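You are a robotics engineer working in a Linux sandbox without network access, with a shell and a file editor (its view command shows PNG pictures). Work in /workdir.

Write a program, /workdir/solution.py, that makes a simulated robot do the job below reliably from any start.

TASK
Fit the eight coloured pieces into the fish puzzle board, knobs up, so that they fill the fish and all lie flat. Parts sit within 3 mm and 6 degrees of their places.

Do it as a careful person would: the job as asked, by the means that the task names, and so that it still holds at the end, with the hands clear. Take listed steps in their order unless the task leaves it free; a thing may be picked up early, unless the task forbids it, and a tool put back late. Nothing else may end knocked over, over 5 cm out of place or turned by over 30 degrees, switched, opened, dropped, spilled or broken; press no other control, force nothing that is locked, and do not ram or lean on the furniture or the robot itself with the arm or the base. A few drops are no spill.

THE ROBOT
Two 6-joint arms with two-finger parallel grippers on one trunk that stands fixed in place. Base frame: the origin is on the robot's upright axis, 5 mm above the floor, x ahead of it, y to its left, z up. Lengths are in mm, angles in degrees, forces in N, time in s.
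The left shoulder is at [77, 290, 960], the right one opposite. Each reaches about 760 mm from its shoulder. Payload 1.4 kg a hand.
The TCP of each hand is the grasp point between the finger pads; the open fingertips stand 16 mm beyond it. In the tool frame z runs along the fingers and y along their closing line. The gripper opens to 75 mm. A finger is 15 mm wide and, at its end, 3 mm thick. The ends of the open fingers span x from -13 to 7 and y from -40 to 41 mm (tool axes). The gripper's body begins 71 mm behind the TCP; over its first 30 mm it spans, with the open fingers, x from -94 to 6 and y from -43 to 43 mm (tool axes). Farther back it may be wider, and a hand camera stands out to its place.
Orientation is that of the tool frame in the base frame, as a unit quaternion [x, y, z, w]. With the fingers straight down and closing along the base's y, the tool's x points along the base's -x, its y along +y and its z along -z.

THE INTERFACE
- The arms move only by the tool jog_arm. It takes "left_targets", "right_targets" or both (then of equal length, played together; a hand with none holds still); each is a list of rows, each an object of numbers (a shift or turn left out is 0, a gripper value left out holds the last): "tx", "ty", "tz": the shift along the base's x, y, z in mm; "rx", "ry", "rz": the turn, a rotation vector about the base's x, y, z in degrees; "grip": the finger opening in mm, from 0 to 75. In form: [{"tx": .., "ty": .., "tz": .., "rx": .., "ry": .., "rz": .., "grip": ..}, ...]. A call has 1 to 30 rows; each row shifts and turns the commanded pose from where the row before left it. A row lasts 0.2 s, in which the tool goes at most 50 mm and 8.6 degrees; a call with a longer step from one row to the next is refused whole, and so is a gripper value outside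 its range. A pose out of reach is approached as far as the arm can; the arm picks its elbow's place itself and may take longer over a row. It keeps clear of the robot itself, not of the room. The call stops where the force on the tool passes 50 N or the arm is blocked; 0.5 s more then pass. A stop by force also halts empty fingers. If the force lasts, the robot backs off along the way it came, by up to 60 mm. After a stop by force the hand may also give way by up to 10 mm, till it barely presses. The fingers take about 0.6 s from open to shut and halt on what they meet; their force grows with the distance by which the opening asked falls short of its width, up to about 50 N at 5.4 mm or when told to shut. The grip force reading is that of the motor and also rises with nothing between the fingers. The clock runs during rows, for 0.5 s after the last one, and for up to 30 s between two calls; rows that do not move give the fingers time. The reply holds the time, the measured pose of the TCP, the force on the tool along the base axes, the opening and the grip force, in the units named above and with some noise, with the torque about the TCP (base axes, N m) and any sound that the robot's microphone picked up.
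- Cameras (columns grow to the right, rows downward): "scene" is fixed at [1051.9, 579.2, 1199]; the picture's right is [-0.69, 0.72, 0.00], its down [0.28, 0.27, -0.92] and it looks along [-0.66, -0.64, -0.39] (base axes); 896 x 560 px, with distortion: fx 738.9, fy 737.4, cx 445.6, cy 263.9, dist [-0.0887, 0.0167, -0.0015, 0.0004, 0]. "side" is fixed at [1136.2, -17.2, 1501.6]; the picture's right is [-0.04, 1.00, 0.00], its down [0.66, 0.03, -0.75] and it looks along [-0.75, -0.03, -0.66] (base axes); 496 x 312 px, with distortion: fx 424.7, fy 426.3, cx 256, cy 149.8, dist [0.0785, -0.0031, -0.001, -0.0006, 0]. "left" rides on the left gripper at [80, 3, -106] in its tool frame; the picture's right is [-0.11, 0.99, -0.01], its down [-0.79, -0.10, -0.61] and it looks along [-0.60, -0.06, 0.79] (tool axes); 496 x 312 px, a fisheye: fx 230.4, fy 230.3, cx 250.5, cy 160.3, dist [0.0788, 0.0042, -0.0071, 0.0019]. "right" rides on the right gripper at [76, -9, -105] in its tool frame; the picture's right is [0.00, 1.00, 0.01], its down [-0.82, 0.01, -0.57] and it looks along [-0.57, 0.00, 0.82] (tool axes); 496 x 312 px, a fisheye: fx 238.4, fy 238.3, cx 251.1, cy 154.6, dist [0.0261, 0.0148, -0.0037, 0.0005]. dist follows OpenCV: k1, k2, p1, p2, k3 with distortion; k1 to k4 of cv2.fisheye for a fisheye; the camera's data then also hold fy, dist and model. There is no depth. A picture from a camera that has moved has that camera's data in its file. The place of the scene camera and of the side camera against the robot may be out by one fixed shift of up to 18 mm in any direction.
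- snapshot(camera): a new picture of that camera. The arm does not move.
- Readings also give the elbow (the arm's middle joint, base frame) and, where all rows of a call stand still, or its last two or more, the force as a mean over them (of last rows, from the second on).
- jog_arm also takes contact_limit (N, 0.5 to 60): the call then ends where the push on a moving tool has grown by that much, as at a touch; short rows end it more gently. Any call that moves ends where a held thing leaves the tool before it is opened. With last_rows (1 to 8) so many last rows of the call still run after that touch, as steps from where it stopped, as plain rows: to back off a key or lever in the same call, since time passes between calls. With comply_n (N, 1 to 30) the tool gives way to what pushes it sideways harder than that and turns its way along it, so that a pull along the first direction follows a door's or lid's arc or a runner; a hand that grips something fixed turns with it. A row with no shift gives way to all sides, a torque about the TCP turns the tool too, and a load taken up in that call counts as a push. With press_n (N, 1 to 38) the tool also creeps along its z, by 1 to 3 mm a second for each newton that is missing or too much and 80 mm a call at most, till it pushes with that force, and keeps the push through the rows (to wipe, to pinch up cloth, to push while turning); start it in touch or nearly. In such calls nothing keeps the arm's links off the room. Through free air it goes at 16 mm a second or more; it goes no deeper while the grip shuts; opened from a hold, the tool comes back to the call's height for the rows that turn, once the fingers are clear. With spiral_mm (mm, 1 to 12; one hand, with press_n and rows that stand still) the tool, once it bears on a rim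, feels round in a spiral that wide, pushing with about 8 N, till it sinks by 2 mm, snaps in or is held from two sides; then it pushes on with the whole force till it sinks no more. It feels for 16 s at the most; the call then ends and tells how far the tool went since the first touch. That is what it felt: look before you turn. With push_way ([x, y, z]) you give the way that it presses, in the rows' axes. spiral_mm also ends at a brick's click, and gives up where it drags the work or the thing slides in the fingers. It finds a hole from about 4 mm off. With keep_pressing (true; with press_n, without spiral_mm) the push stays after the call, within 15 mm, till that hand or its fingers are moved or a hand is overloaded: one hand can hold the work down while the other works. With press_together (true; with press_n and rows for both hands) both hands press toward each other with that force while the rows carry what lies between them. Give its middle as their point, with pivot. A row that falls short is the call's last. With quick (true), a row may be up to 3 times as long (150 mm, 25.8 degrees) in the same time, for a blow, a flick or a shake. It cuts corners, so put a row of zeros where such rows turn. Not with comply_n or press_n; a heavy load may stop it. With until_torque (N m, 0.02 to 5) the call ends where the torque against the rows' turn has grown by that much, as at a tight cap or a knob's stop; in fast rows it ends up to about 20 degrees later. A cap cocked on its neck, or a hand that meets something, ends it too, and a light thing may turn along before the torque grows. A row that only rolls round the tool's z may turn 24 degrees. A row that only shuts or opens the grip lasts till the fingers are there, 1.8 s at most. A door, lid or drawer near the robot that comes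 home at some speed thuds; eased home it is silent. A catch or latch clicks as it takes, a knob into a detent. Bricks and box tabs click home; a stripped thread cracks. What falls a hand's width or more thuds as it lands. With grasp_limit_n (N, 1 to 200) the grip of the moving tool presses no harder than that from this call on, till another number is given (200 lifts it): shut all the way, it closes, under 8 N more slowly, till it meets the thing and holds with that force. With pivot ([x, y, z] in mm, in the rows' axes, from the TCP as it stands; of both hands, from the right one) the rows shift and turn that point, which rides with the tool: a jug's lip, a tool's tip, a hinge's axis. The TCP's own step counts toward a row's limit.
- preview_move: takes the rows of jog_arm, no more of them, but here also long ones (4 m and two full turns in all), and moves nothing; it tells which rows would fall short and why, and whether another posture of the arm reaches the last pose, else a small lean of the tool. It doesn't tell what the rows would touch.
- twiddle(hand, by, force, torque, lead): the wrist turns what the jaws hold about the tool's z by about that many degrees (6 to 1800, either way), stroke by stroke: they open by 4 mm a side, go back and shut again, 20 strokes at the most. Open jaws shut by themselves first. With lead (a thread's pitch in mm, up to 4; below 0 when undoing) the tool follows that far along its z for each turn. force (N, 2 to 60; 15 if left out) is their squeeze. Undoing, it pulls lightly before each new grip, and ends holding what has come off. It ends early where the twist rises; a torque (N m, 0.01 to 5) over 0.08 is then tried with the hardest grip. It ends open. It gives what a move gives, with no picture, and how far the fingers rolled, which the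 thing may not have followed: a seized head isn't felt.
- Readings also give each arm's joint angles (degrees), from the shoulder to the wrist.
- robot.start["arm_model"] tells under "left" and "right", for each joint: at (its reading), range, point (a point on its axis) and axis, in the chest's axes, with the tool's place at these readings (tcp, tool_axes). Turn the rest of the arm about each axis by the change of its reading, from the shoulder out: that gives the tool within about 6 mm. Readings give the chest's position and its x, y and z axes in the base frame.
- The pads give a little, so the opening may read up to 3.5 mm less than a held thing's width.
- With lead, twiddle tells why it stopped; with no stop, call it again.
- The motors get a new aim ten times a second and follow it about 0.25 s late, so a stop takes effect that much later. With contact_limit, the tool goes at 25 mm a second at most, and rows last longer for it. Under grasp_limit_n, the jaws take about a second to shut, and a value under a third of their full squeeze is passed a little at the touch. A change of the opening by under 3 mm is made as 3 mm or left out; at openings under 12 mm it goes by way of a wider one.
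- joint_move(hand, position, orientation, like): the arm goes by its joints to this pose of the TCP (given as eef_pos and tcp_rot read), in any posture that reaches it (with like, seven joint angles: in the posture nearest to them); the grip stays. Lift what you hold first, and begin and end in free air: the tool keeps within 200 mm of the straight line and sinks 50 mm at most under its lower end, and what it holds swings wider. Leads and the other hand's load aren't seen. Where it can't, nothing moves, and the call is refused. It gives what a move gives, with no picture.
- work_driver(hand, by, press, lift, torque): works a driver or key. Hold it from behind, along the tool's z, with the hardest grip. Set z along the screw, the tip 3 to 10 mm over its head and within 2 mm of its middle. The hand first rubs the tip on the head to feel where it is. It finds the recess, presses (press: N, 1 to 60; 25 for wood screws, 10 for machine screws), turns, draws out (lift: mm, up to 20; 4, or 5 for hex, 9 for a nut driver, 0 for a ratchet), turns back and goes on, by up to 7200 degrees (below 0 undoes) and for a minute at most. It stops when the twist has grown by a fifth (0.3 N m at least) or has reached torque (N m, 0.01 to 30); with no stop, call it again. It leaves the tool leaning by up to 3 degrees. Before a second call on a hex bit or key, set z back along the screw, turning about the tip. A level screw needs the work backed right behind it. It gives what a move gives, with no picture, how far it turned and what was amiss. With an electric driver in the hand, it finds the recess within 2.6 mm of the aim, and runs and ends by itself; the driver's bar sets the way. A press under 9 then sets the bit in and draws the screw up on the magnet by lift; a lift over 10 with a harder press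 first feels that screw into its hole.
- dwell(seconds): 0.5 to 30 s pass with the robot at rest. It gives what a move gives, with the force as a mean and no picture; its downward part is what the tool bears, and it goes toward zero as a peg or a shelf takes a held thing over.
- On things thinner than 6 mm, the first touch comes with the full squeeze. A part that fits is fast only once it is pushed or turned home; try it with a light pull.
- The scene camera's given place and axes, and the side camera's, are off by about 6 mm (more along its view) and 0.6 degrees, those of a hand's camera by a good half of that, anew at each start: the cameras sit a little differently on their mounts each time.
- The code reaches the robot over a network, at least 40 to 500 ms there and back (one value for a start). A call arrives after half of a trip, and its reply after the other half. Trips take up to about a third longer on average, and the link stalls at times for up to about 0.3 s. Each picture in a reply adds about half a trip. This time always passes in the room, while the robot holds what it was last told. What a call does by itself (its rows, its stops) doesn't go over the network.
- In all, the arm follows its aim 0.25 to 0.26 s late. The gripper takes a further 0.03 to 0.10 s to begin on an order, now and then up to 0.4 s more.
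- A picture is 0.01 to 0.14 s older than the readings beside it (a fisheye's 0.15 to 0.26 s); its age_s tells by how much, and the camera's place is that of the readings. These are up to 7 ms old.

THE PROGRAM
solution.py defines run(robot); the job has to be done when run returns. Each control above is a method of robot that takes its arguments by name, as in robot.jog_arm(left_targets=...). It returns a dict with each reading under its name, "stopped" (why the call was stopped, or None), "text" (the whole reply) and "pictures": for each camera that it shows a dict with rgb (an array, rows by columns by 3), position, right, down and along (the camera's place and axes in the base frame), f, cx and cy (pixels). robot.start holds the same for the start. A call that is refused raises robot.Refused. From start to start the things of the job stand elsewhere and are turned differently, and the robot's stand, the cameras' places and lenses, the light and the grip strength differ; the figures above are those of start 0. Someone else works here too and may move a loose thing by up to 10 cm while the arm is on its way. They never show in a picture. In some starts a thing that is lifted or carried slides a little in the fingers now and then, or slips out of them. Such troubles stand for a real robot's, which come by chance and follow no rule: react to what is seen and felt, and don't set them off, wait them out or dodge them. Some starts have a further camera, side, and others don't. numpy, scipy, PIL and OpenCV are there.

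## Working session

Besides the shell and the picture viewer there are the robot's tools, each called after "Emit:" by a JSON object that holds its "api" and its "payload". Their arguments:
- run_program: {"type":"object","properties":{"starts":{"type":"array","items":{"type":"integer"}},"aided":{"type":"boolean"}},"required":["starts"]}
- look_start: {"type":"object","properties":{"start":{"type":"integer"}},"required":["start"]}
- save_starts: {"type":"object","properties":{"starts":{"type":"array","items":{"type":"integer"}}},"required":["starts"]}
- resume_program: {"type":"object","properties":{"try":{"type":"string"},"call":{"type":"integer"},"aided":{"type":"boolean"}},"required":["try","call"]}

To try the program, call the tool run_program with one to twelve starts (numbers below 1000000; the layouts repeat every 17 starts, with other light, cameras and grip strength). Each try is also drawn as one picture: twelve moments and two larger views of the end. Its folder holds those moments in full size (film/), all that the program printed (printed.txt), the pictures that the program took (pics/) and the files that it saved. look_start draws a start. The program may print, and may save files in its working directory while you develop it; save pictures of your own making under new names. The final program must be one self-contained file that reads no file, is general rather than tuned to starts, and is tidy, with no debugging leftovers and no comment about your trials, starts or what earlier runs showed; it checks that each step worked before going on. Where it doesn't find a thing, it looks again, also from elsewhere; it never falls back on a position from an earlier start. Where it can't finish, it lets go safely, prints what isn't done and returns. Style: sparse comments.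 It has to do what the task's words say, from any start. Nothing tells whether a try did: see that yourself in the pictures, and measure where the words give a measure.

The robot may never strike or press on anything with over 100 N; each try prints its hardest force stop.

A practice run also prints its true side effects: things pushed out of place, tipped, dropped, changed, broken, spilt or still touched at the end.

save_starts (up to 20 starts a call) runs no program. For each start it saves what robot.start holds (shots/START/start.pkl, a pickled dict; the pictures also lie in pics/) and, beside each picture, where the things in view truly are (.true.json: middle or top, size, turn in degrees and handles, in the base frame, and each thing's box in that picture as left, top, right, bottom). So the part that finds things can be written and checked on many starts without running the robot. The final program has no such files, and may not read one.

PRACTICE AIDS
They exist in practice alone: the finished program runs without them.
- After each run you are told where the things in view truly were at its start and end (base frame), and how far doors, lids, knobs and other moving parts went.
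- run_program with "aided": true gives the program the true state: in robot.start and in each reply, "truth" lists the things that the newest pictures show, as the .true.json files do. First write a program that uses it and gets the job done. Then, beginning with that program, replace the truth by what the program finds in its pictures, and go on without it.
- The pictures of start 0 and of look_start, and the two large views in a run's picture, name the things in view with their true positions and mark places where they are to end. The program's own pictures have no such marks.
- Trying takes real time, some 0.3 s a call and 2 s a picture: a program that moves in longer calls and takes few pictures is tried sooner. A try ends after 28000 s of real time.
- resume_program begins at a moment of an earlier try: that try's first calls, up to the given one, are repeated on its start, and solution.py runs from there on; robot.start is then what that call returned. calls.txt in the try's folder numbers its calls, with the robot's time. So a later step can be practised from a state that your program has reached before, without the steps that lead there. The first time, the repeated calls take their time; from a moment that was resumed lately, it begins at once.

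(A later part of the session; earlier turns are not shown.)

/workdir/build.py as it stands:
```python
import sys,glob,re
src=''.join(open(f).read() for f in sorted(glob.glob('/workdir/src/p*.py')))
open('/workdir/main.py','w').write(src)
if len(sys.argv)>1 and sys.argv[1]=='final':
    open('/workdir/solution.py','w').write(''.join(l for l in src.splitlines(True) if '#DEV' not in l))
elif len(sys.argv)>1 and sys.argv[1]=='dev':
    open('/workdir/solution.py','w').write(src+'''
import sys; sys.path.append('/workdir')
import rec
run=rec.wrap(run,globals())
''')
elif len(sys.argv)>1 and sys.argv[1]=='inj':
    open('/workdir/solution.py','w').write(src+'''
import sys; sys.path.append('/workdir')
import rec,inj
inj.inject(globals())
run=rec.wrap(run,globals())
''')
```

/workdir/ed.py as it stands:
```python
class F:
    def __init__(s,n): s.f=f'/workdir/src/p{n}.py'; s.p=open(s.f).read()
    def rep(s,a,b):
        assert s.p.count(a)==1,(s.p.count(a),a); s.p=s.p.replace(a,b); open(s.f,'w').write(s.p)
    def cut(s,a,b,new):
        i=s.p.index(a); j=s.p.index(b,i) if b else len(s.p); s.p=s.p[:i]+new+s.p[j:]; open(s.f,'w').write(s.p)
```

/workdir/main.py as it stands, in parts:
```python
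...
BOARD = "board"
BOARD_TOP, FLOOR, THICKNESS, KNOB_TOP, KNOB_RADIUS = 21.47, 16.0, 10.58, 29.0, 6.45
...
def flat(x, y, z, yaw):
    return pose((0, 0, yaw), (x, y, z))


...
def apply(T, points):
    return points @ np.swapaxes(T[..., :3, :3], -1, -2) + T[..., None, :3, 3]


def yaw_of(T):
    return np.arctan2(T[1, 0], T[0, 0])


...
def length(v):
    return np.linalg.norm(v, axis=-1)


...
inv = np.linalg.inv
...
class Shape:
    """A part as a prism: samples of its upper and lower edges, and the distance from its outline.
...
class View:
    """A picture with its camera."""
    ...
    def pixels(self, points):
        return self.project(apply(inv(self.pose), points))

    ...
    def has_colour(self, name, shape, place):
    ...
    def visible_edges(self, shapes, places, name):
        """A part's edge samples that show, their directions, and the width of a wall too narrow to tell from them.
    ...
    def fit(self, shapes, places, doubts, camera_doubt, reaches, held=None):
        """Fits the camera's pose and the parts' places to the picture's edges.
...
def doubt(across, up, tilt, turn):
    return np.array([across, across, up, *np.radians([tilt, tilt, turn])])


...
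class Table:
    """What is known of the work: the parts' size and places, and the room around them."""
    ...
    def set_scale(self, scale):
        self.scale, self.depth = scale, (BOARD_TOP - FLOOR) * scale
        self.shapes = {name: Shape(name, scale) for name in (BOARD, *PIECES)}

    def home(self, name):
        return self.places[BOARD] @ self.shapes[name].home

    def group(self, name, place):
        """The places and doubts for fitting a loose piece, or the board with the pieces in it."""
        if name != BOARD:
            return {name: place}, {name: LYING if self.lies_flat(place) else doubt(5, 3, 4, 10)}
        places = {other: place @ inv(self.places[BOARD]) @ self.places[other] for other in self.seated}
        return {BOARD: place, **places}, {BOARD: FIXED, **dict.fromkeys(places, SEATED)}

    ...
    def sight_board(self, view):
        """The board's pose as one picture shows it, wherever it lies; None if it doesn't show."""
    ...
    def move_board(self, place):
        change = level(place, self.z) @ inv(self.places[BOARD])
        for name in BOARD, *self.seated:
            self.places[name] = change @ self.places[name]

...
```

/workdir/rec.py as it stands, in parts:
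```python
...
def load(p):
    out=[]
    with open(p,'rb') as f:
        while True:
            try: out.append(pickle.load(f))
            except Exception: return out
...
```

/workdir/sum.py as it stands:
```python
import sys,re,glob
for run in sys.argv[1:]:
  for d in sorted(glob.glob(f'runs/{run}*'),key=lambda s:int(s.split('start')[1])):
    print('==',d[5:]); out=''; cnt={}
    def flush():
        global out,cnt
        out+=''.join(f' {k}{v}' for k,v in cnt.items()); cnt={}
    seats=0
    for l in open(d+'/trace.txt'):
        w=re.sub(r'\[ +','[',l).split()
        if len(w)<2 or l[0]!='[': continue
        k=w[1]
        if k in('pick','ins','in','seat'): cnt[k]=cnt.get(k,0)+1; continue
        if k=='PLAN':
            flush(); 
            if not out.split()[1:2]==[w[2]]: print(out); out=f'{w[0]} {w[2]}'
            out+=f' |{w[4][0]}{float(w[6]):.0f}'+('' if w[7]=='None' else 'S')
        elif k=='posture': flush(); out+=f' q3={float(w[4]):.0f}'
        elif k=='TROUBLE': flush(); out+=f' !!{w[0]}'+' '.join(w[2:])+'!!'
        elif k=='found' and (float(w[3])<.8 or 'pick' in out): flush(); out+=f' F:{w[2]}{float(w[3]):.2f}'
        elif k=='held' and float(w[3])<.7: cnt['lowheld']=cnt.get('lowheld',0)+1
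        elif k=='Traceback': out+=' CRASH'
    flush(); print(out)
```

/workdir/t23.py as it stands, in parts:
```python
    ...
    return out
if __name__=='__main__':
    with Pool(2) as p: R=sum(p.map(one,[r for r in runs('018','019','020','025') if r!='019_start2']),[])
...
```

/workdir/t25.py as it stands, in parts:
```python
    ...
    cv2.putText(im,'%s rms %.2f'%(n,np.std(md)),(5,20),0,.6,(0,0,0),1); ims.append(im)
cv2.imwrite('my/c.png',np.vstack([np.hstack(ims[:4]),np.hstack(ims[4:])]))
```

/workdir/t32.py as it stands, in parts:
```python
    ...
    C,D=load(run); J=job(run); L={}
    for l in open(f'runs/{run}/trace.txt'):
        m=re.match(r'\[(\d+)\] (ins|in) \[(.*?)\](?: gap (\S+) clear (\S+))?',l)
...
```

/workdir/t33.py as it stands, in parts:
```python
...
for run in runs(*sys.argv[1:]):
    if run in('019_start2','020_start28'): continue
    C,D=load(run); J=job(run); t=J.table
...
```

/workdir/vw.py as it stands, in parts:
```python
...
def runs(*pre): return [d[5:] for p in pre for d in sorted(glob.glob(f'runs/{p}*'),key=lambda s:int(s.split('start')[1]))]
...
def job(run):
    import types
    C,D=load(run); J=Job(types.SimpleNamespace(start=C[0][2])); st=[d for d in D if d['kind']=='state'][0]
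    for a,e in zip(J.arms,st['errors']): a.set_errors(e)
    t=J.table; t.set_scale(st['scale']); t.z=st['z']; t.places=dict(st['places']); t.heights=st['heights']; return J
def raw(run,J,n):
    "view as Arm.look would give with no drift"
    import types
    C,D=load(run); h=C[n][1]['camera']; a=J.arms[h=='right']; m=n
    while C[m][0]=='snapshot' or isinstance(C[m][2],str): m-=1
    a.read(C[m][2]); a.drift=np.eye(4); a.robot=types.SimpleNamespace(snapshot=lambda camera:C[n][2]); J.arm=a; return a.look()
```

```bash
cd /workdir; python - <<'E'
import rec
C=rec.load('runs/027_start9/calls.pkl')
for n in 300,301,302:
    r=C[n][2]; print(C[n][0],[k for k in r if 'left' not in k and 'right' not in k]); print(str(r.get('truth'))[:700])
E
python sum.py 027 | cut -c1-220
```

```text
snapshot ['stopped', 'text', 'taken', 'truth', 'pictures']
[{'name': 'fish puzzle board', 'centre': [549.0, -202.0, 762.0], 'size': [269.0, 184.0, 21.0], 'yaw': -89.0, 'tilt': 0, 'foot_top_z': [752.0, 773.0]}, {'name': 'yellow puzzle piece', 'centre': [547.0, -111.0, 781.0], 'size': [46.0, 83.0, 28.0], 'yaw': -89.0, 'tilt': 0, 'foot_top_z': [767.0, 795.0]}, {'name': 'teal puzzle piece', 'centre': [574.0, -152.0, 781.0], 'size': [68.0, 47.0, 28.0], 'yaw': -90.0, 'tilt': 0, 'foot_top_z': [767.0, 795.0]}, {'name': 'white puzzle piece', 'centre': [531.0, -157.0, 781.0], 'size': [58.0, 66.0, 28.0], 'yaw': -89.0, 'tilt': 0, 'foot_top_z': [767.0, 795.0]}, {'name': 'orange puzzle piece', 'centre': [477.0, 12.0, 766.0], 'size': [55.0, 99.0, 28.0], 'yaw': 97.
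jog_arm ['stopped', 'text', 'clock', 'chest position', 'chest axes', 'truth', 'pictures']
[{'name': 'fish puzzle board', 'centre': [549.0, -202.0, 762.0], 'size': [269.0, 184.0, 21.0], 'yaw': -89.0, 'tilt': 0, 'foot_top_z': [752.0, 773.0]}, {'name': 'yellow puzzle piece', 'centre': [547.0, -111.0, 781.0], 'size': [46.0, 83.0, 28.0], 'yaw': -89.0, 'tilt': 0, 'foot_top_z': [767.0, 795.0]}, {'name': 'teal puzzle piece', 'centre': [574.0, -152.0, 781.0], 'size': [68.0, 47.0, 28.0], 'yaw': -90.0, 'tilt': 0, 'foot_top_z': [767.0, 795.0]}, {'name': 'white puzzle piece', 'centre': [531.0, -157.0, 781.0], 'size': [58.0, 66.0, 28.0], 'yaw': -89.0, 'tilt': 0, 'foot_top_z': [767.0, 795.0]}, {'name': 'orange puzzle piece', 'centre': [477.0, 12.0, 766.0], 'size': [55.0, 99.0, 28.0], 'yaw': 97.
snapshot ['stopped', 'text', 'taken', 'truth', 'pictures']
[{'name': 'fish puzzle board', 'centre': [549.0, -202.0, 762.0], 'size': [269.0, 184.0, 21.0], 'yaw': -89.0, 'tilt': 0, 'foot_top_z': [752.0, 773.0]}, {'name': 'yellow puzzle piece', 'centre': [547.0, -111.0, 781.0], 'size': [46.0, 83.0, 28.0], 'yaw': -89.0, 'tilt': 0, 'foot_top_z': [767.0, 795.0]}, {'name': 'teal puzzle piece', 'centre': [574.0, -152.0, 781.0], 'size': [68.0, 47.0, 28.0], 'yaw': -90.0, 'tilt': 0, 'foot_top_z': [767.0, 795.0]}, {'name': 'white puzzle piece', 'centre': [531.0, -157.0, 781.0], 'size': [58.0, 66.0, 28.0], 'yaw': -89.0, 'tilt': 0, 'foot_top_z': [767.0, 795.0]}, {'name': 'orange puzzle piece', 'centre': [477.0, 12.0, 766.0], 'size': [55.0, 99.0, 28.0], 'yaw': 97.
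== 027_start9

[57] yellow |l8S pick2 |r45 pick5 ins10 seat1
[121] teal |r26 pick2 !![136]the teal piece has slipped out!! seat2 F:teal0.97 |r26 pick2 q3=66 ins9 in3 seat1
[187] white |r15 pick4 !![206]the white piece has slipped out!! seat3 F:white0.90 |r0 pick3 q3=64 ins12 in1 seat1
[260] orange |l31S pick3 |r-10 !![285]lost sight of the orange piece!! F:orange0.94 |l21S pick5 |r0 pick2 ins7 seat1
[346] blue |r21 pick2 q3=73 ins16 in1 seat1
[397] red |r15 pick2 q3=64 ins27 lowheld1 in2 seat1
[471] green |l8S pick2 |r26 pick2 ins12 seat4
[541] purple |r31S pick3 |r0 pick3 q3=75 ins36 in3 seat16
== 027_start11

[59] yellow |r0 pick2 ins6 seat4
[97] teal |r31S pick4 |r0 pick2 q3=89 ins64 !![265]the teal piece does not go in!! seat5 F:teal0.86 |r0 pick2 q3=81 ins56 in3 lowheld3 seat1
[432] white |r0 pick2 !![447]the white piece has slipped out!! seat5 F:white0.89 |r0 pick3 q3=83 ins36 in2 seat1
[560] orange |r8 pick2 q3=69 ins13 in2 seat2
[609] blue |r15 pick3 ins13 seat3 F:blue0.71 |r-10 pick6 q3=70 ins8 in2 seat4
[723] red |r26 pick1 ins9 seat4
[765] green |l36S pick2 |r0 pick2 q3=65 ins15 in3 seat2
[841] purple |l8S pick3 !![858]the purple piece has slipped out!! seat14 F:purple0.68 F:purple0.88 |l8S pick2 |r0 pick4 q3=76 ins9 in1 seat14 F:teal0.85
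[978] teal |r0 pick6 lowheld1 q3=88 ins12 in2 seat13 F:teal0.87 |r0 pick3 lowheld1 q3=77 ins8 lowheld2 in3 seat2 F:teal0.81 |r0 !![1109]lost sight of the teal piece!! F:teal0.81 |r0 pick2 lowheld1 q3=80 ins8 lowheld2 in2
== 027_start12

[58] yellow |l8S pick2 |r21 pick3 q3=71 ins8 in3 seat1
[117] teal |r-10 pick2 ins14 seat2
[168] white |l8S pick2 |r31S pick7 |r0 pick2 ins10 seat1
[252] orange |r0 pick2 !![266]the orange piece has slipped out!! seat7 F:orange0.68 F:orange0.85 |r15 pick2 q3=73 ins8 in2 seat1
[332] blue |r0 pick2 q3=61 ins16 in1 seat2
[386] red |l8S pick2 |r0 pick2 ins10 seat1
[445] green |r26 pick2 !![460]the green piece has slipped out!! seat15 F:teal0.68 F:teal0.68 !![529]the teal piece is not to be seen!! F:teal0.68 F:teal0.68 !![565]the teal piece is not to be seen!! F:green0.83 |r26 pick
[641] purple |r0 pick2 q3=78 ins9 in1 seat1 F:teal0.68 F:teal0.68 !![712]the teal piece is not to be seen!! F:teal0.68 F:teal0.68 !![748]the teal piece is not to be seen!! F:teal0.68 F:teal0.68 !![784]the teal piece is n
== 027_start14
 F:teal0.77 F:white0.78
[60] yellow |l15 pick2 q3=62 ins12 in1 seat1
[102] teal |l15 !![106]lost sight of the teal piece!! F:teal0.78 |l0S pick2 |r0 pick2 q3=124 ins5 in2 seat1
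[165] white |r0 pick2 ins9 seat3 |r0 pick1 q3=126 ins9 in2 seat1
[246] orange |r0 pick1 ins10 seat1
[281] blue |r0 pick2 ins6 seat1
[311] red |r0 pick1 !![324]the red piece has slipped out!! seat9 F:blue0.68 F:blue0.68 !![376]the blue piece is not to be seen!! F:blue0.68 F:blue0.68 !![411]the blue piece is not to be seen!! F:red0.85 |r0 pick2 q3=78 i
[458] green |l0 pick2 q3=70 ins22 lowheld2 in1 seat1
[521] purple |l8S pick2 !![538]the purple piece has slipped out!! seat10 F:purple0.93 |l8S pick2 |r0 pick2 q3=105 ins14 in2 seat11
```

```bash
cd /workdir && cat > seatdata.py <<'E'
# labelled seat views: every empty-hand picture that shows the board
from vw import *
import pickle,sys,os
from multiprocessing import Pool
def tr(C,n): return {('board' if 'board' in x['name'] else x['name'].split()[0]):x for x in C[n][2]['truth'] if 'puzzle' in x['name']}
def one(run):
    f=f'my/seat_{run}.pkl'
    if os.path.exists(f): return
    C,D=load(run); J=job(run); t=J.table; V={d['n']:d for d in D if d['kind']=='view'}; out=[]
    ns=sorted({int(l[1:l.index(']')]) for l in open(f'runs/{run}/trace.txt') if '] seat ' in l})
    for n in ns:
        T=tr(C,n)
        if 'board' not in T: continue
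        floor=T['board']['foot_top_z'][0]+FLOOR*t.scale; B=flat(*T['board']['centre'][:2],0,np.radians(T['board']['yaw'])); lab={}
        for k,x in T.items():
            if k=='board': continue
            s=t.shapes[k]; c=apply(B@s.home,np.r_[(s.corners.max(0)+s.corners.min(0))/2,0][None])[0]
            off=length(c[:2]-x['centre'][:2]); dz=x['centre'][2]-floor-KNOB_TOP*t.scale/2
            lab[k]=(off,dz,x['tilt'])
        if n in V: d=V[n]; far=False
        else:
            v=raw(run,J,n); last=[m for m in V if m<n and BOARD in V[m]['places']]
            if not last: continue
            t.places[BOARD]=V[last[-1]]['places'][BOARD]; t.seated=[k for k in lab if lab[k][0]<3 and lab[k][1]<1.2]
            for k in t.seated: t.places[k]=t.home(k)
            p=t.sight_board(v)
            if p is None: continue
            t.move_board(p); d=dict(n=n,camera=t.places[BOARD]@inv(p)@v.pose,blind=np.packbits(v.blind),places={k:t.places[k] for k in(BOARD,*t.seated)}); far=True
        out.append((run,n,far,list(C[n][2]['pictures'].values())[0],d,lab,t.scale))
    pickle.dump(out,open(f,'wb'))
def data():
    import glob
    return sum([pickle.load(open(f,'rb')) for f in sorted(glob.glob('my/seat_0*.pkl'))],[])
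def view(r):
    v=View(r[3]); v.pose=r[4]['camera']; v.blind=np.unpackbits(r[4]['blind']).reshape(v.blind.shape); return v
if __name__=='__main__':
    with Pool(2) as p: p.map(one,[r for r in runs(*sys.argv[1:]) if r not in('019_start2','020_start28')],1)
    R=data(); print(len(R)); seen={}
    for r in R:
        for k,(off,dz,ti) in r[5].items():
            if off<25 and (dz>1.2 or off>3): seen.setdefault((r[0],k,round(off,1),round(dz,1),ti),[]).append(r[1])
    for k,v in seen.items(): print(*k,v)
E
OMP_NUM_THREADS=1 timeout 570 python seatdata.py 020 025 027; grep -h INJECT runs/027*/trace.txt | cut -c1-32 | tr '\n' ' '
```

```text
320
025_start11 yellow 4.4 -0.0 0 [852, 855]
027_start11 yellow 3.4 0.1 0 [279, 282, 285, 288]
027_start11 white 4.5 9.1 15 [453, 456, 459]
027_start11 blue 3.4 6.1 11 [653, 656, 660]
027_start11 red 5.1 9.1 6 [756, 759, 762, 765]
027_start11 red 4.1 9.1 5 [837, 841, 865, 868, 872, 875, 878, 881, 884, 956, 960, 963, 966, 969, 972, 975]
027_start11 red 5.0 9.1 5 [1031, 1034, 1038, 1041, 1044, 1047, 1092, 1095]
027_start11 red 6.0 9.1 5 [1150, 1153, 1156, 1159, 1162, 1165, 1168, 1171, 1174, 1177]
027_start14 white 3.0 7.5 13 [199, 202, 205]
027_start9 green 4.5 8.8 9 [532, 535, 538, 541]
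027_start9 green 6.4 8.8 8 [660, 663, 666, 670, 674, 677, 680, 683, 686]
[84] INJECT rim yellow 2.2392346 [443] INJECT board white [649] INJECT rim blue 3.47491384 [752] INJECT rim red 3.857867574 [854] INJECT lift purple [160] INJECT rim teal 2.39820897 [248] INJECT rim white 2.2342512 [262] INJECT lift orange [441] INJECT rim red 1.827879645 [456] INJECT board green [195] INJECT rim white 3.4624273 [277] INJECT rim orange 1.688668 [307] INJECT rim blue 1.52207343 [320] INJECT board red [533] INJECT lift purple [117] INJECT rim yellow 1.611357 [132] INJECT lift teal [202] INJECT board white [342] INJECT rim orange 1.615393 [528] INJECT rim green 3.7356473 
```

```bash
cd /workdir && cat > t34.py <<'E'
from seatdata import *
R={(r[0].replace('_start','_'),r[1]):r for r in data()}; ims=[]
for a in sys.argv[1:]:
    run,n,name=a.split(':'); r=R[run,int(n)]; v=view(r); s=Shape(name,r[6]); H=r[4]['places'][BOARD]@s.home
    uv=v.pixels(apply(H,s.upper)); c=(uv.max(0)+uv.min(0))/2; k=260/np.ptp(uv,axis=0).max()
    im=cv2.warpAffine(v.rgb,np.array([[k,0,175-k*c[0]],[0,k,175-k*c[1]]]),(350,350),flags=cv2.INTER_CUBIC)
    im=(255*(im/255)**.75).astype(np.uint8)
    for p in uv[::2]: cv2.circle(im,np.rint(((p-c)*k+175)*16).astype(int),10,(255,255,255),-1,cv2.LINE_AA,4)
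    cv2.putText(im,'%s dz%.0f'%(a,r[5][name][1]),(5,18),0,.55,(255,255,0),1); ims.append(im)
while len(ims)%4: ims.append(ims[0]*0)
cv2.imwrite('my/c.png',np.vstack([np.hstack(ims[i:i+4]) for i in range(0,len(ims),4)])[...,::-1])
E
python t34.py 027_11:{756,759,865}:red 027_11:653:blue 027_9:{532,535}:green 027_14:{199,202}:white 025_11:{535,538}:teal 027_11:1034:teal 027_11:279:yellow; grep -h "seat teal" runs/027_start12/trace.txt | sed -n 1,8p | cut -c1-130;  grep -h "seat blue" runs/027_start14/trace.txt | cut -c1-130
```

```text
[164] seat teal 0.79 [-0.24 -0.46  0.66] 0.85 [ 0.03  0.66  2.57  0.23  2.11 -0.44] 3.6733880650757875
[168] seat teal 0.91 [ 1.08 -0.75  0.79] 0.91 [ 1.05 -0.72  0.06  0.29 -0.15  0.83] 0.22848057681779954
[273] seat teal 0.85 [ 0.25 -0.07  0.24] 0.89 [ 1.13 -0.88  2.17 -0.56  1.35  0.09] 3.009891817060711
[466] seat teal colour [0.34 0.37 0.3 ] [0.34 0.37 0.29]
[477] seat teal 0.52 [-0.85 -1.04 -0.85] 0.61 [-0.17 -2.72  1.16 -2.32  1.08 -0.29] 2.409419281706615
[480] seat teal colour [0.32 0.41 0.27] [0.32 0.41 0.27]
[789] seat teal 0.76 [ 1.03 -0.42 -0.67] 0.79 [ 1.43 -1.45  2.13 -0.82  0.71 -0.25] 2.697276927357569
[793] seat teal 0.84 [ 1.84 -0.52  0.3 ] 0.84 [ 0.92 -0.57  2.27  0.08  1.03  0.33] 2.813511736009213
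[311] seat blue 0.83 [ 0.51 -0.14 -0.42] 0.9 [ 0.46 -0.83  2.    0.74  0.27 -0.  ] 2.572457480291867
[331] seat blue 0.47 [ 0.13 -0.07  0.19] 0.49 [-0.77 -0.99  3.11 -3.14 -0.   -0.43] 6.399805700433658
[337] seat blue 0.55 [-0.06 -0.24 -1.14] 0.53 [ 0.08 -0.82  1.57 -0.29 -1.35 -1.07] 2.4474321311429184
[340] seat blue colour [0.33 0.31 0.38] [0.39 0.36 0.25]
[547] seat blue 0.91 [-0.7  -0.46 -0.35] 0.96 [-0.4  -0.1  -0.86  1.29  1.64 -0.11] 0.6455557147316666
[553] seat blue 0.89 [-0.94 -0.5  -0.64] 0.91 [-1.41 -0.34  1.4   1.45 -0.09 -0.25] 2.246042506312459
[632] seat blue 0.88 [-0.88 -0.16 -0.55] 1.0 [-0.13  0.14 -1.75  0.13  1.32 -0.4 ] -0.9168450016635624
```

View /workdir/my/c.png

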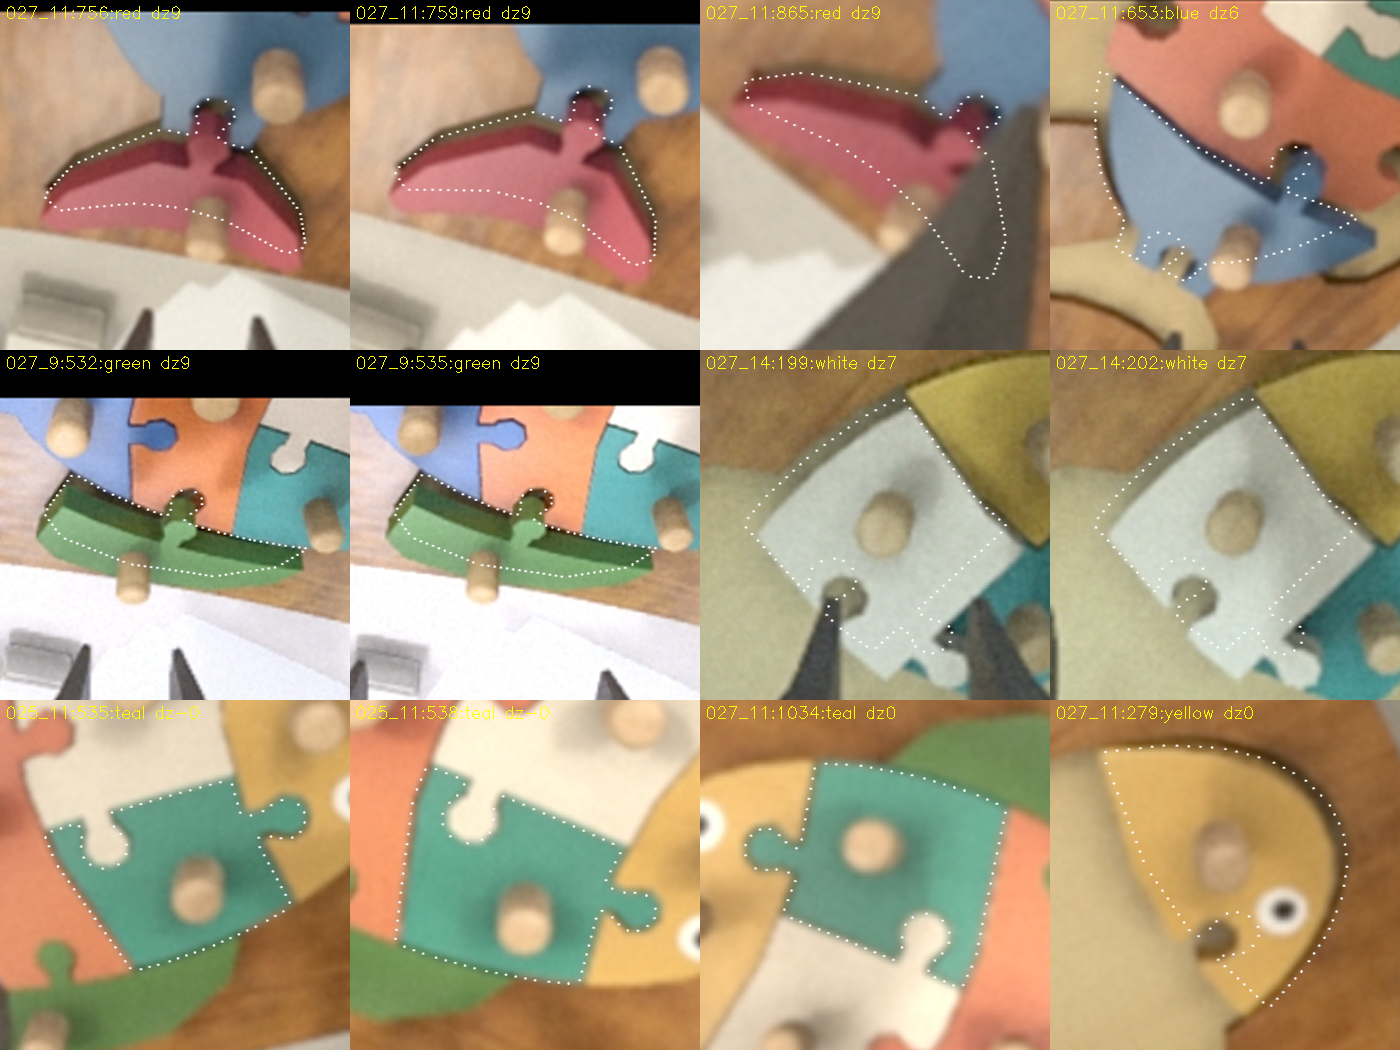

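```bash
cd /workdir; cat > e5.py <<'E'
from ed import F
f=F(1)
f.rep("def fit(self, shapes, places, doubts, camera_doubt, reaches, held=None):","def fit(self, shapes, places, doubts, camera_doubt, reaches, held=None, tolerance=0.8):")
f.rep("(np.abs(miss) < 0.8)","(np.abs(miss) < tolerance)")
E
python e5.py; python build.py; cat > t35.py <<'E'
from seatdata import *
def feats(r):
    global T
    if 'T' not in globals() or T.scale!=r[6]: T=Table(); T.set_scale(r[6])
    t=T; v=view(r); out=[]
    for name,(off,dz,ti) in r[5].items():
        t.places=dict(r[4]['places']); t.seated=[k for k in t.places if k!=BOARD]; home=t.home(name); s=t.shapes[name]
        places,doubts=t.group(BOARD,t.places[BOARD]); places[name],doubts[name]=home,doubt(1,.001,.001,1.5)
        cam,P,sh=v.fit(t.shapes,places,doubts,doubt(1,1,.2,.2),(4,3,3,3),tolerance=1.7)
        own=v.visible_edges(t.shapes,{k:inv(cam)@p for k,p in P.items()},name)[0]; vis=(own[:,2]>1).sum()/len(s.upper)
        o=inv(home)@P[name]; los=home[:3,3]-cam[:3,3]
        cover=any(x[1]>3 for k,x in r[5].items() if k!=name and x[0]>25)
        out.append((r[0].replace('_start','_'),r[1],name,r[2],off,dz,cover,sh[name],vis,length(o[:2,3]),np.degrees(yaw_of(o)),v.has_colour(name,s,home),length(los),np.degrees(np.arccos(-los[2]/length(los)))))
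    return out
if __name__=='__main__':
    with Pool(2) as p: F=sum(p.map(feats,data(),20),[])
    pickle.dump(F,open('my/feat.pkl','wb'))
E
OMP_NUM_THREADS=1 timeout 570 python t35.py; cat > t36.py <<'E'
import pickle,numpy as np
np.set_printoptions(suppress=True,precision=2,linewidth=200)
F=pickle.load(open('my/feat.pkl','rb')); X=np.array([f[3:] for f in F],float)
far,off,dz,cover,sh,vis,xy,yaw,col,dist,ang=X.T
pos=(off<3)&(dz<1.2)&(cover==0); neg=(off<25)&(dz>1.2); emp=off>25
for k,m in ('pos',pos),('raised',neg),('empty',emp):
  for kk,mm in ('vis>.6 near',(vis>.6)&(dist<230)),('vis>.6 far',(vis>.6)&(dist>=230)),('vis .35-.6',(vis<=.6)&(vis>.35)):
    x=m&mm
    if x.any(): print(k,kk,x.sum(),'share',np.percentile(sh[x],[0,1,5,50,95,100]),'xy',np.percentile(xy[x],[50,95,100]),'yaw',np.percentile(abs(yaw[x]),[95,100]),'col',col[x].mean().round(2))
for i in np.flatnonzero((vis>.35)&((pos&((sh<.78)|(col==0)|(xy>2)))|(neg&(sh>.68))|(emp&(col==1)&(sh>.6)))): print(*F[i][:3],X[i])
E
python t36.py
```

```text
pos vis>.6 near 825 share [0.55 0.78 0.87 0.96 0.99 1.  ] xy [0.65 1.38 2.31] yaw [1.54 4.87] col 1.0
pos vis>.6 far 370 share [0.57 0.74 0.85 0.95 0.99 1.  ] xy [0.67 1.28 1.86] yaw [1.36 1.91] col 1.0
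pos vis .35-.6 203 share [0.72 0.77 0.86 0.95 1.   1.  ] xy [0.64 1.53 2.37] yaw [1.46 2.11] col 0.94
raised vis>.6 near 39 share [0.29 0.29 0.33 0.47 0.61 0.7 ] xy [2.1  3.49 3.91] yaw [2.15 3.38] col 1.0
raised vis>.6 far 12 share [0.38 0.38 0.4  0.45 0.63 0.64] xy [2.06 4.72 5.15] yaw [3.73 3.73] col 1.0
raised vis .35-.6 7 share [0.28 0.28 0.31 0.48 0.5  0.51] xy [1.33 1.86 2.  ] yaw [1.29 1.38] col 1.0
empty vis>.6 near 342 share [0.05 0.12 0.19 0.58 0.9  0.97] xy [1.61 4.26 6.27] yaw [3.01 5.73] col 0.14
empty vis>.6 far 214 share [0.07 0.09 0.17 0.59 0.86 0.94] xy [2.48 5.83 7.63] yaw [3.05 4.02] col 0.17
empty vis .35-.6 140 share [0.02 0.06 0.15 0.58 0.91 0.97] xy [2.13 5.33 7.65] yaw [2.58 5.4 ] col 0.14
020_10 719 green [  0.     0.36  -0.49   0.     0.72   0.53   0.52   0.85   1.   267.58  58.95]
020_5 167 red [  0.   209.57 -15.89   0.     0.78   0.91   5.21   0.67   1.   202.22  49.23]
020_5 277 teal [  0.     1.38   0.11   0.     0.94   0.47   1.74  -0.21   0.   219.67  33.7 ]
020_5 277 red [  0.   209.57 -15.89   0.     0.86   1.     2.26   0.22   1.   202.91  25.66]
020_5 310 red [  1.   209.57 -15.89   0.     0.75   1.     1.86   0.87   1.   225.89  24.73]
020_6 264 red [  1.   149.86 -16.83   0.     0.83   0.93   2.22   1.41   1.   250.36  16.  ]
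020_6 312 red [  1.   149.86 -16.83   0.     0.85   0.91   2.61   1.76   1.   252.82  16.5 ]
020_6 321 red [  0.   149.86 -16.83   0.     0.64   0.67   4.47  -0.01   1.   268.49  40.89]
020_6 397 red [  0.   149.86 -16.83   0.     0.84   1.     1.39   0.77   1.   176.6   16.93]
020_6 732 yellow [  1.     1.19   0.17   0.     0.93   0.5    1.36   0.54   0.   265.48  27.73]
020_7 625 yellow [  0.     0.65  -0.48   0.     0.98   0.44   0.54   0.6    0.   183.42  23.38]
020_8 182 red [  0.   257.57 -17.43   0.     0.74   0.74   4.03  -0.23   1.   220.58  35.47]
020_8 235 red [  0.   257.57 -17.43   0.     0.82   0.45   4.83   0.21   1.   246.26  42.71]
020_8 287 teal [  0.     0.8   -0.43   0.     0.91   0.69   2.11  -0.29   1.   171.67  15.87]
020_8 287 red [  0.   257.57 -17.43   0.     0.76   0.76   5.    -0.93   1.   219.27  41.13]
020_8 437 green [  0.     1.1   -0.43   0.     0.95   0.89   2.31   1.46   1.   194.32  26.5 ]
020_9 117 red [  0.   158.64 -15.31   0.     0.68   0.91   3.76   1.46   1.   302.72  73.44]
020_9 532 teal [  1.     1.11  -0.31   0.     0.73   0.63   0.58  -0.33   1.   535.84  60.68]
025_11 311 teal [  0.     1.53  -0.02   0.     0.69   1.     1.06   0.12   1.   209.04  27.55]
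025_11 314 teal [  0.     1.53  -0.02   0.     0.9    0.4    1.4   -0.12   0.   183.99  13.96]
025_11 449 teal [  0.     0.56  -0.02   0.     0.92   0.79   2.01  -0.26   1.   204.43  35.13]
025_11 542 white [  0.     0.97  -0.02   0.     0.78   0.9    0.92   0.08   1.   217.08  29.62]
025_11 1020 teal [  0.     0.58  -0.02   0.     0.77   1.     1.21  -1.33   1.   206.68  22.88]
025_12 518 red [  1.   336.1  -15.25   0.     0.82   0.97   0.5   -0.33   1.   252.13  14.21]
025_12 550 red [  0.   336.1  -15.25   0.     0.64   0.9    7.5   -1.07   1.   256.64  60.37]
025_12 656 red [  0.   336.1  -15.25   0.     0.69   0.7    2.02  -2.57   1.   197.85   8.75]
025_12 686 red [  0.   336.1  -15.25   0.     0.75   1.     1.56   1.58   1.   185.19  17.62]
025_13 206 orange [  0.   252.37 -16.82   0.     0.64   0.35   1.3    0.14   1.   225.4   39.93]
025_13 244 red [  0.   540.29 -16.82   0.     0.72   0.95   4.15   0.15   1.   220.01  37.12]
025_13 290 white [  0.     0.98   0.18   0.     0.98   0.39   0.72  -0.08   0.   181.35  12.08]
025_13 290 red [  0.   540.29 -16.82   0.     0.79   0.81   3.54  -0.16   1.   214.47  34.22]
025_13 471 red [  0.     1.42   0.18   0.     0.86   0.42   0.22  -0.3    0.   251.58  45.92]
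025_14 150 white [  0.   142.02 -16.51   0.     0.64   0.6    0.18  -0.28   1.   221.12  46.47]
025_3 430 red [  0.   152.81 -16.19   0.     0.7    0.47   3.4   -0.82   1.   222.56  35.6 ]
025_5 260 orange [  0.   268.16 -15.92   0.     0.63   0.69   0.98  -0.11   1.   137.32  30.4 ]
025_5 356 red [  0.   209.62 -15.92   0.     0.9    1.     0.91  -1.26   1.   184.36  20.21]
025_5 697 teal [  0.     1.35   0.08   0.     0.93   1.     2.25   0.23   1.   215.27  23.89]
025_5 704 green [  0.     0.56   0.08   0.     0.93   0.57   2.37   0.59   1.   168.8   13.62]
027_11 88 yellow [  0.     2.49   0.07   0.     0.93   0.82   2.15  -4.69   1.   193.35  23.41]
027_11 91 yellow [  0.     2.49   0.07   0.     0.91   1.     2.18  -4.82   1.   207.11  22.55]
027_11 94 yellow [  0.     2.49   0.07   0.     0.93   1.     2.1   -4.7    1.   207.89  22.22]
027_11 453 teal [  1.     1.08   0.07   0.     0.57   1.     0.44   0.21   1.   236.49  32.59]
027_11 660 blue [  0.     3.44   6.07   0.     0.7    1.     1.95   3.38   1.   203.31  23.88]
027_11 712 teal [  0.     1.68   0.07   0.     0.72   0.98   0.78  -1.22   1.   203.92  28.08]
027_11 875 teal [  0.     1.68   0.07   0.     0.95   0.41   0.87  -0.18   0.   187.64  14.13]
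027_11 884 white [  0.     1.09   0.07   0.     0.99   0.38   0.44   0.35   0.   189.97  32.58]
027_11 975 yellow [  0.     1.83   0.07   0.     0.73   0.51   0.18   0.73   1.   215.63  41.97]
027_11 975 white [  0.     1.09   0.07   0.     0.96   0.37   0.15   0.59   0.   190.17  32.57]
027_11 1047 yellow [  0.     1.44   0.07   0.     0.77   0.51   0.4    0.37   1.   214.16  41.4 ]
027_11 1047 white [  0.     1.09   0.07   0.     0.96   0.37   0.34   0.25   0.   189.06  31.86]
027_11 1092 teal [  0.     1.88   0.07   0.     0.66   0.88   1.36  -0.94   1.   195.36  20.61]
027_11 1095 teal [  0.     1.88   0.07   0.     0.75   1.     1.14  -1.17   1.   203.8   21.94]
027_11 1150 teal [  0.     0.91   0.07   0.     0.78   0.76   0.7    0.11   1.   193.06  26.03]
027_11 1174 white [  0.     1.17   0.07   0.     0.96   0.37   0.62  -0.31   0.   190.23  32.33]
027_11 1177 yellow [  0.     1.2    0.07   0.     0.77   0.38   0.76   1.16   0.   262.04  43.87]
027_11 1177 green [  0.     1.03   0.07   0.     0.75   0.75   0.7   -0.37   1.   272.94  46.21]
027_12 164 red [  0.   336.42 -15.29   0.     0.7    0.8    2.87   0.38   1.   223.55  32.03]
027_12 273 red [  1.   336.42 -15.29   0.     0.8    0.96   0.41  -0.31   1.   252.18  14.2 ]
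027_12 276 red [  0.   336.42 -15.29   0.     0.7    0.71   1.97  -2.53   1.   206.26   7.8 ]
027_12 280 red [  0.   336.42 -15.29   0.     0.69   0.92   3.98  -0.37   1.   262.78  41.35]
027_12 283 teal [  0.     1.07  -0.29   0.     0.98   0.95   1.11   0.41   0.   217.83  31.91]
027_12 283 red [  0.   336.42 -15.29   0.     0.67   0.82   4.43   0.23   1.   256.22  43.76]
027_12 332 red [  0.   336.42 -15.29   0.     0.81   0.97   3.47  -0.15   1.   205.56  41.48]
027_12 383 red [  0.   336.42 -15.29   0.     0.75   1.     1.8    1.5    1.   184.23  18.73]
027_12 386 red [  0.   336.42 -15.29   0.     0.78   1.     2.76   0.99   1.   208.16  17.05]
027_12 793 orange [  0.     0.8   -0.29   0.     0.77   0.71   0.65  -0.34   1.   240.94  29.23]
027_14 199 teal [  0.     1.11   0.47   0.     0.55   0.75   1.61   1.73   1.   229.38  34.92]
027_14 202 teal [  0.     1.11   0.47   0.     0.57   0.87   1.     1.36   1.   234.09  33.8 ]
027_14 205 teal [  0.     1.11   0.47   0.     0.62   0.93   0.53  -0.33   1.   240.06  35.4 ]
027_14 458 orange [  0.     0.33   0.47   0.     0.77   0.67   0.22  -0.74   1.   193.09  24.48]
027_14 521 orange [  0.     1.19   0.47   0.     0.75   0.88   0.47  -0.35   1.   210.91  36.31]
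027_9 121 red [  0.   158.62 -15.23   0.     0.62   0.91   3.93   1.32   1.   307.27  73.03]
027_9 346 yellow [  0.     0.83  -0.23   0.     1.     0.43   1.51   1.82   0.   185.2    3.25]
```

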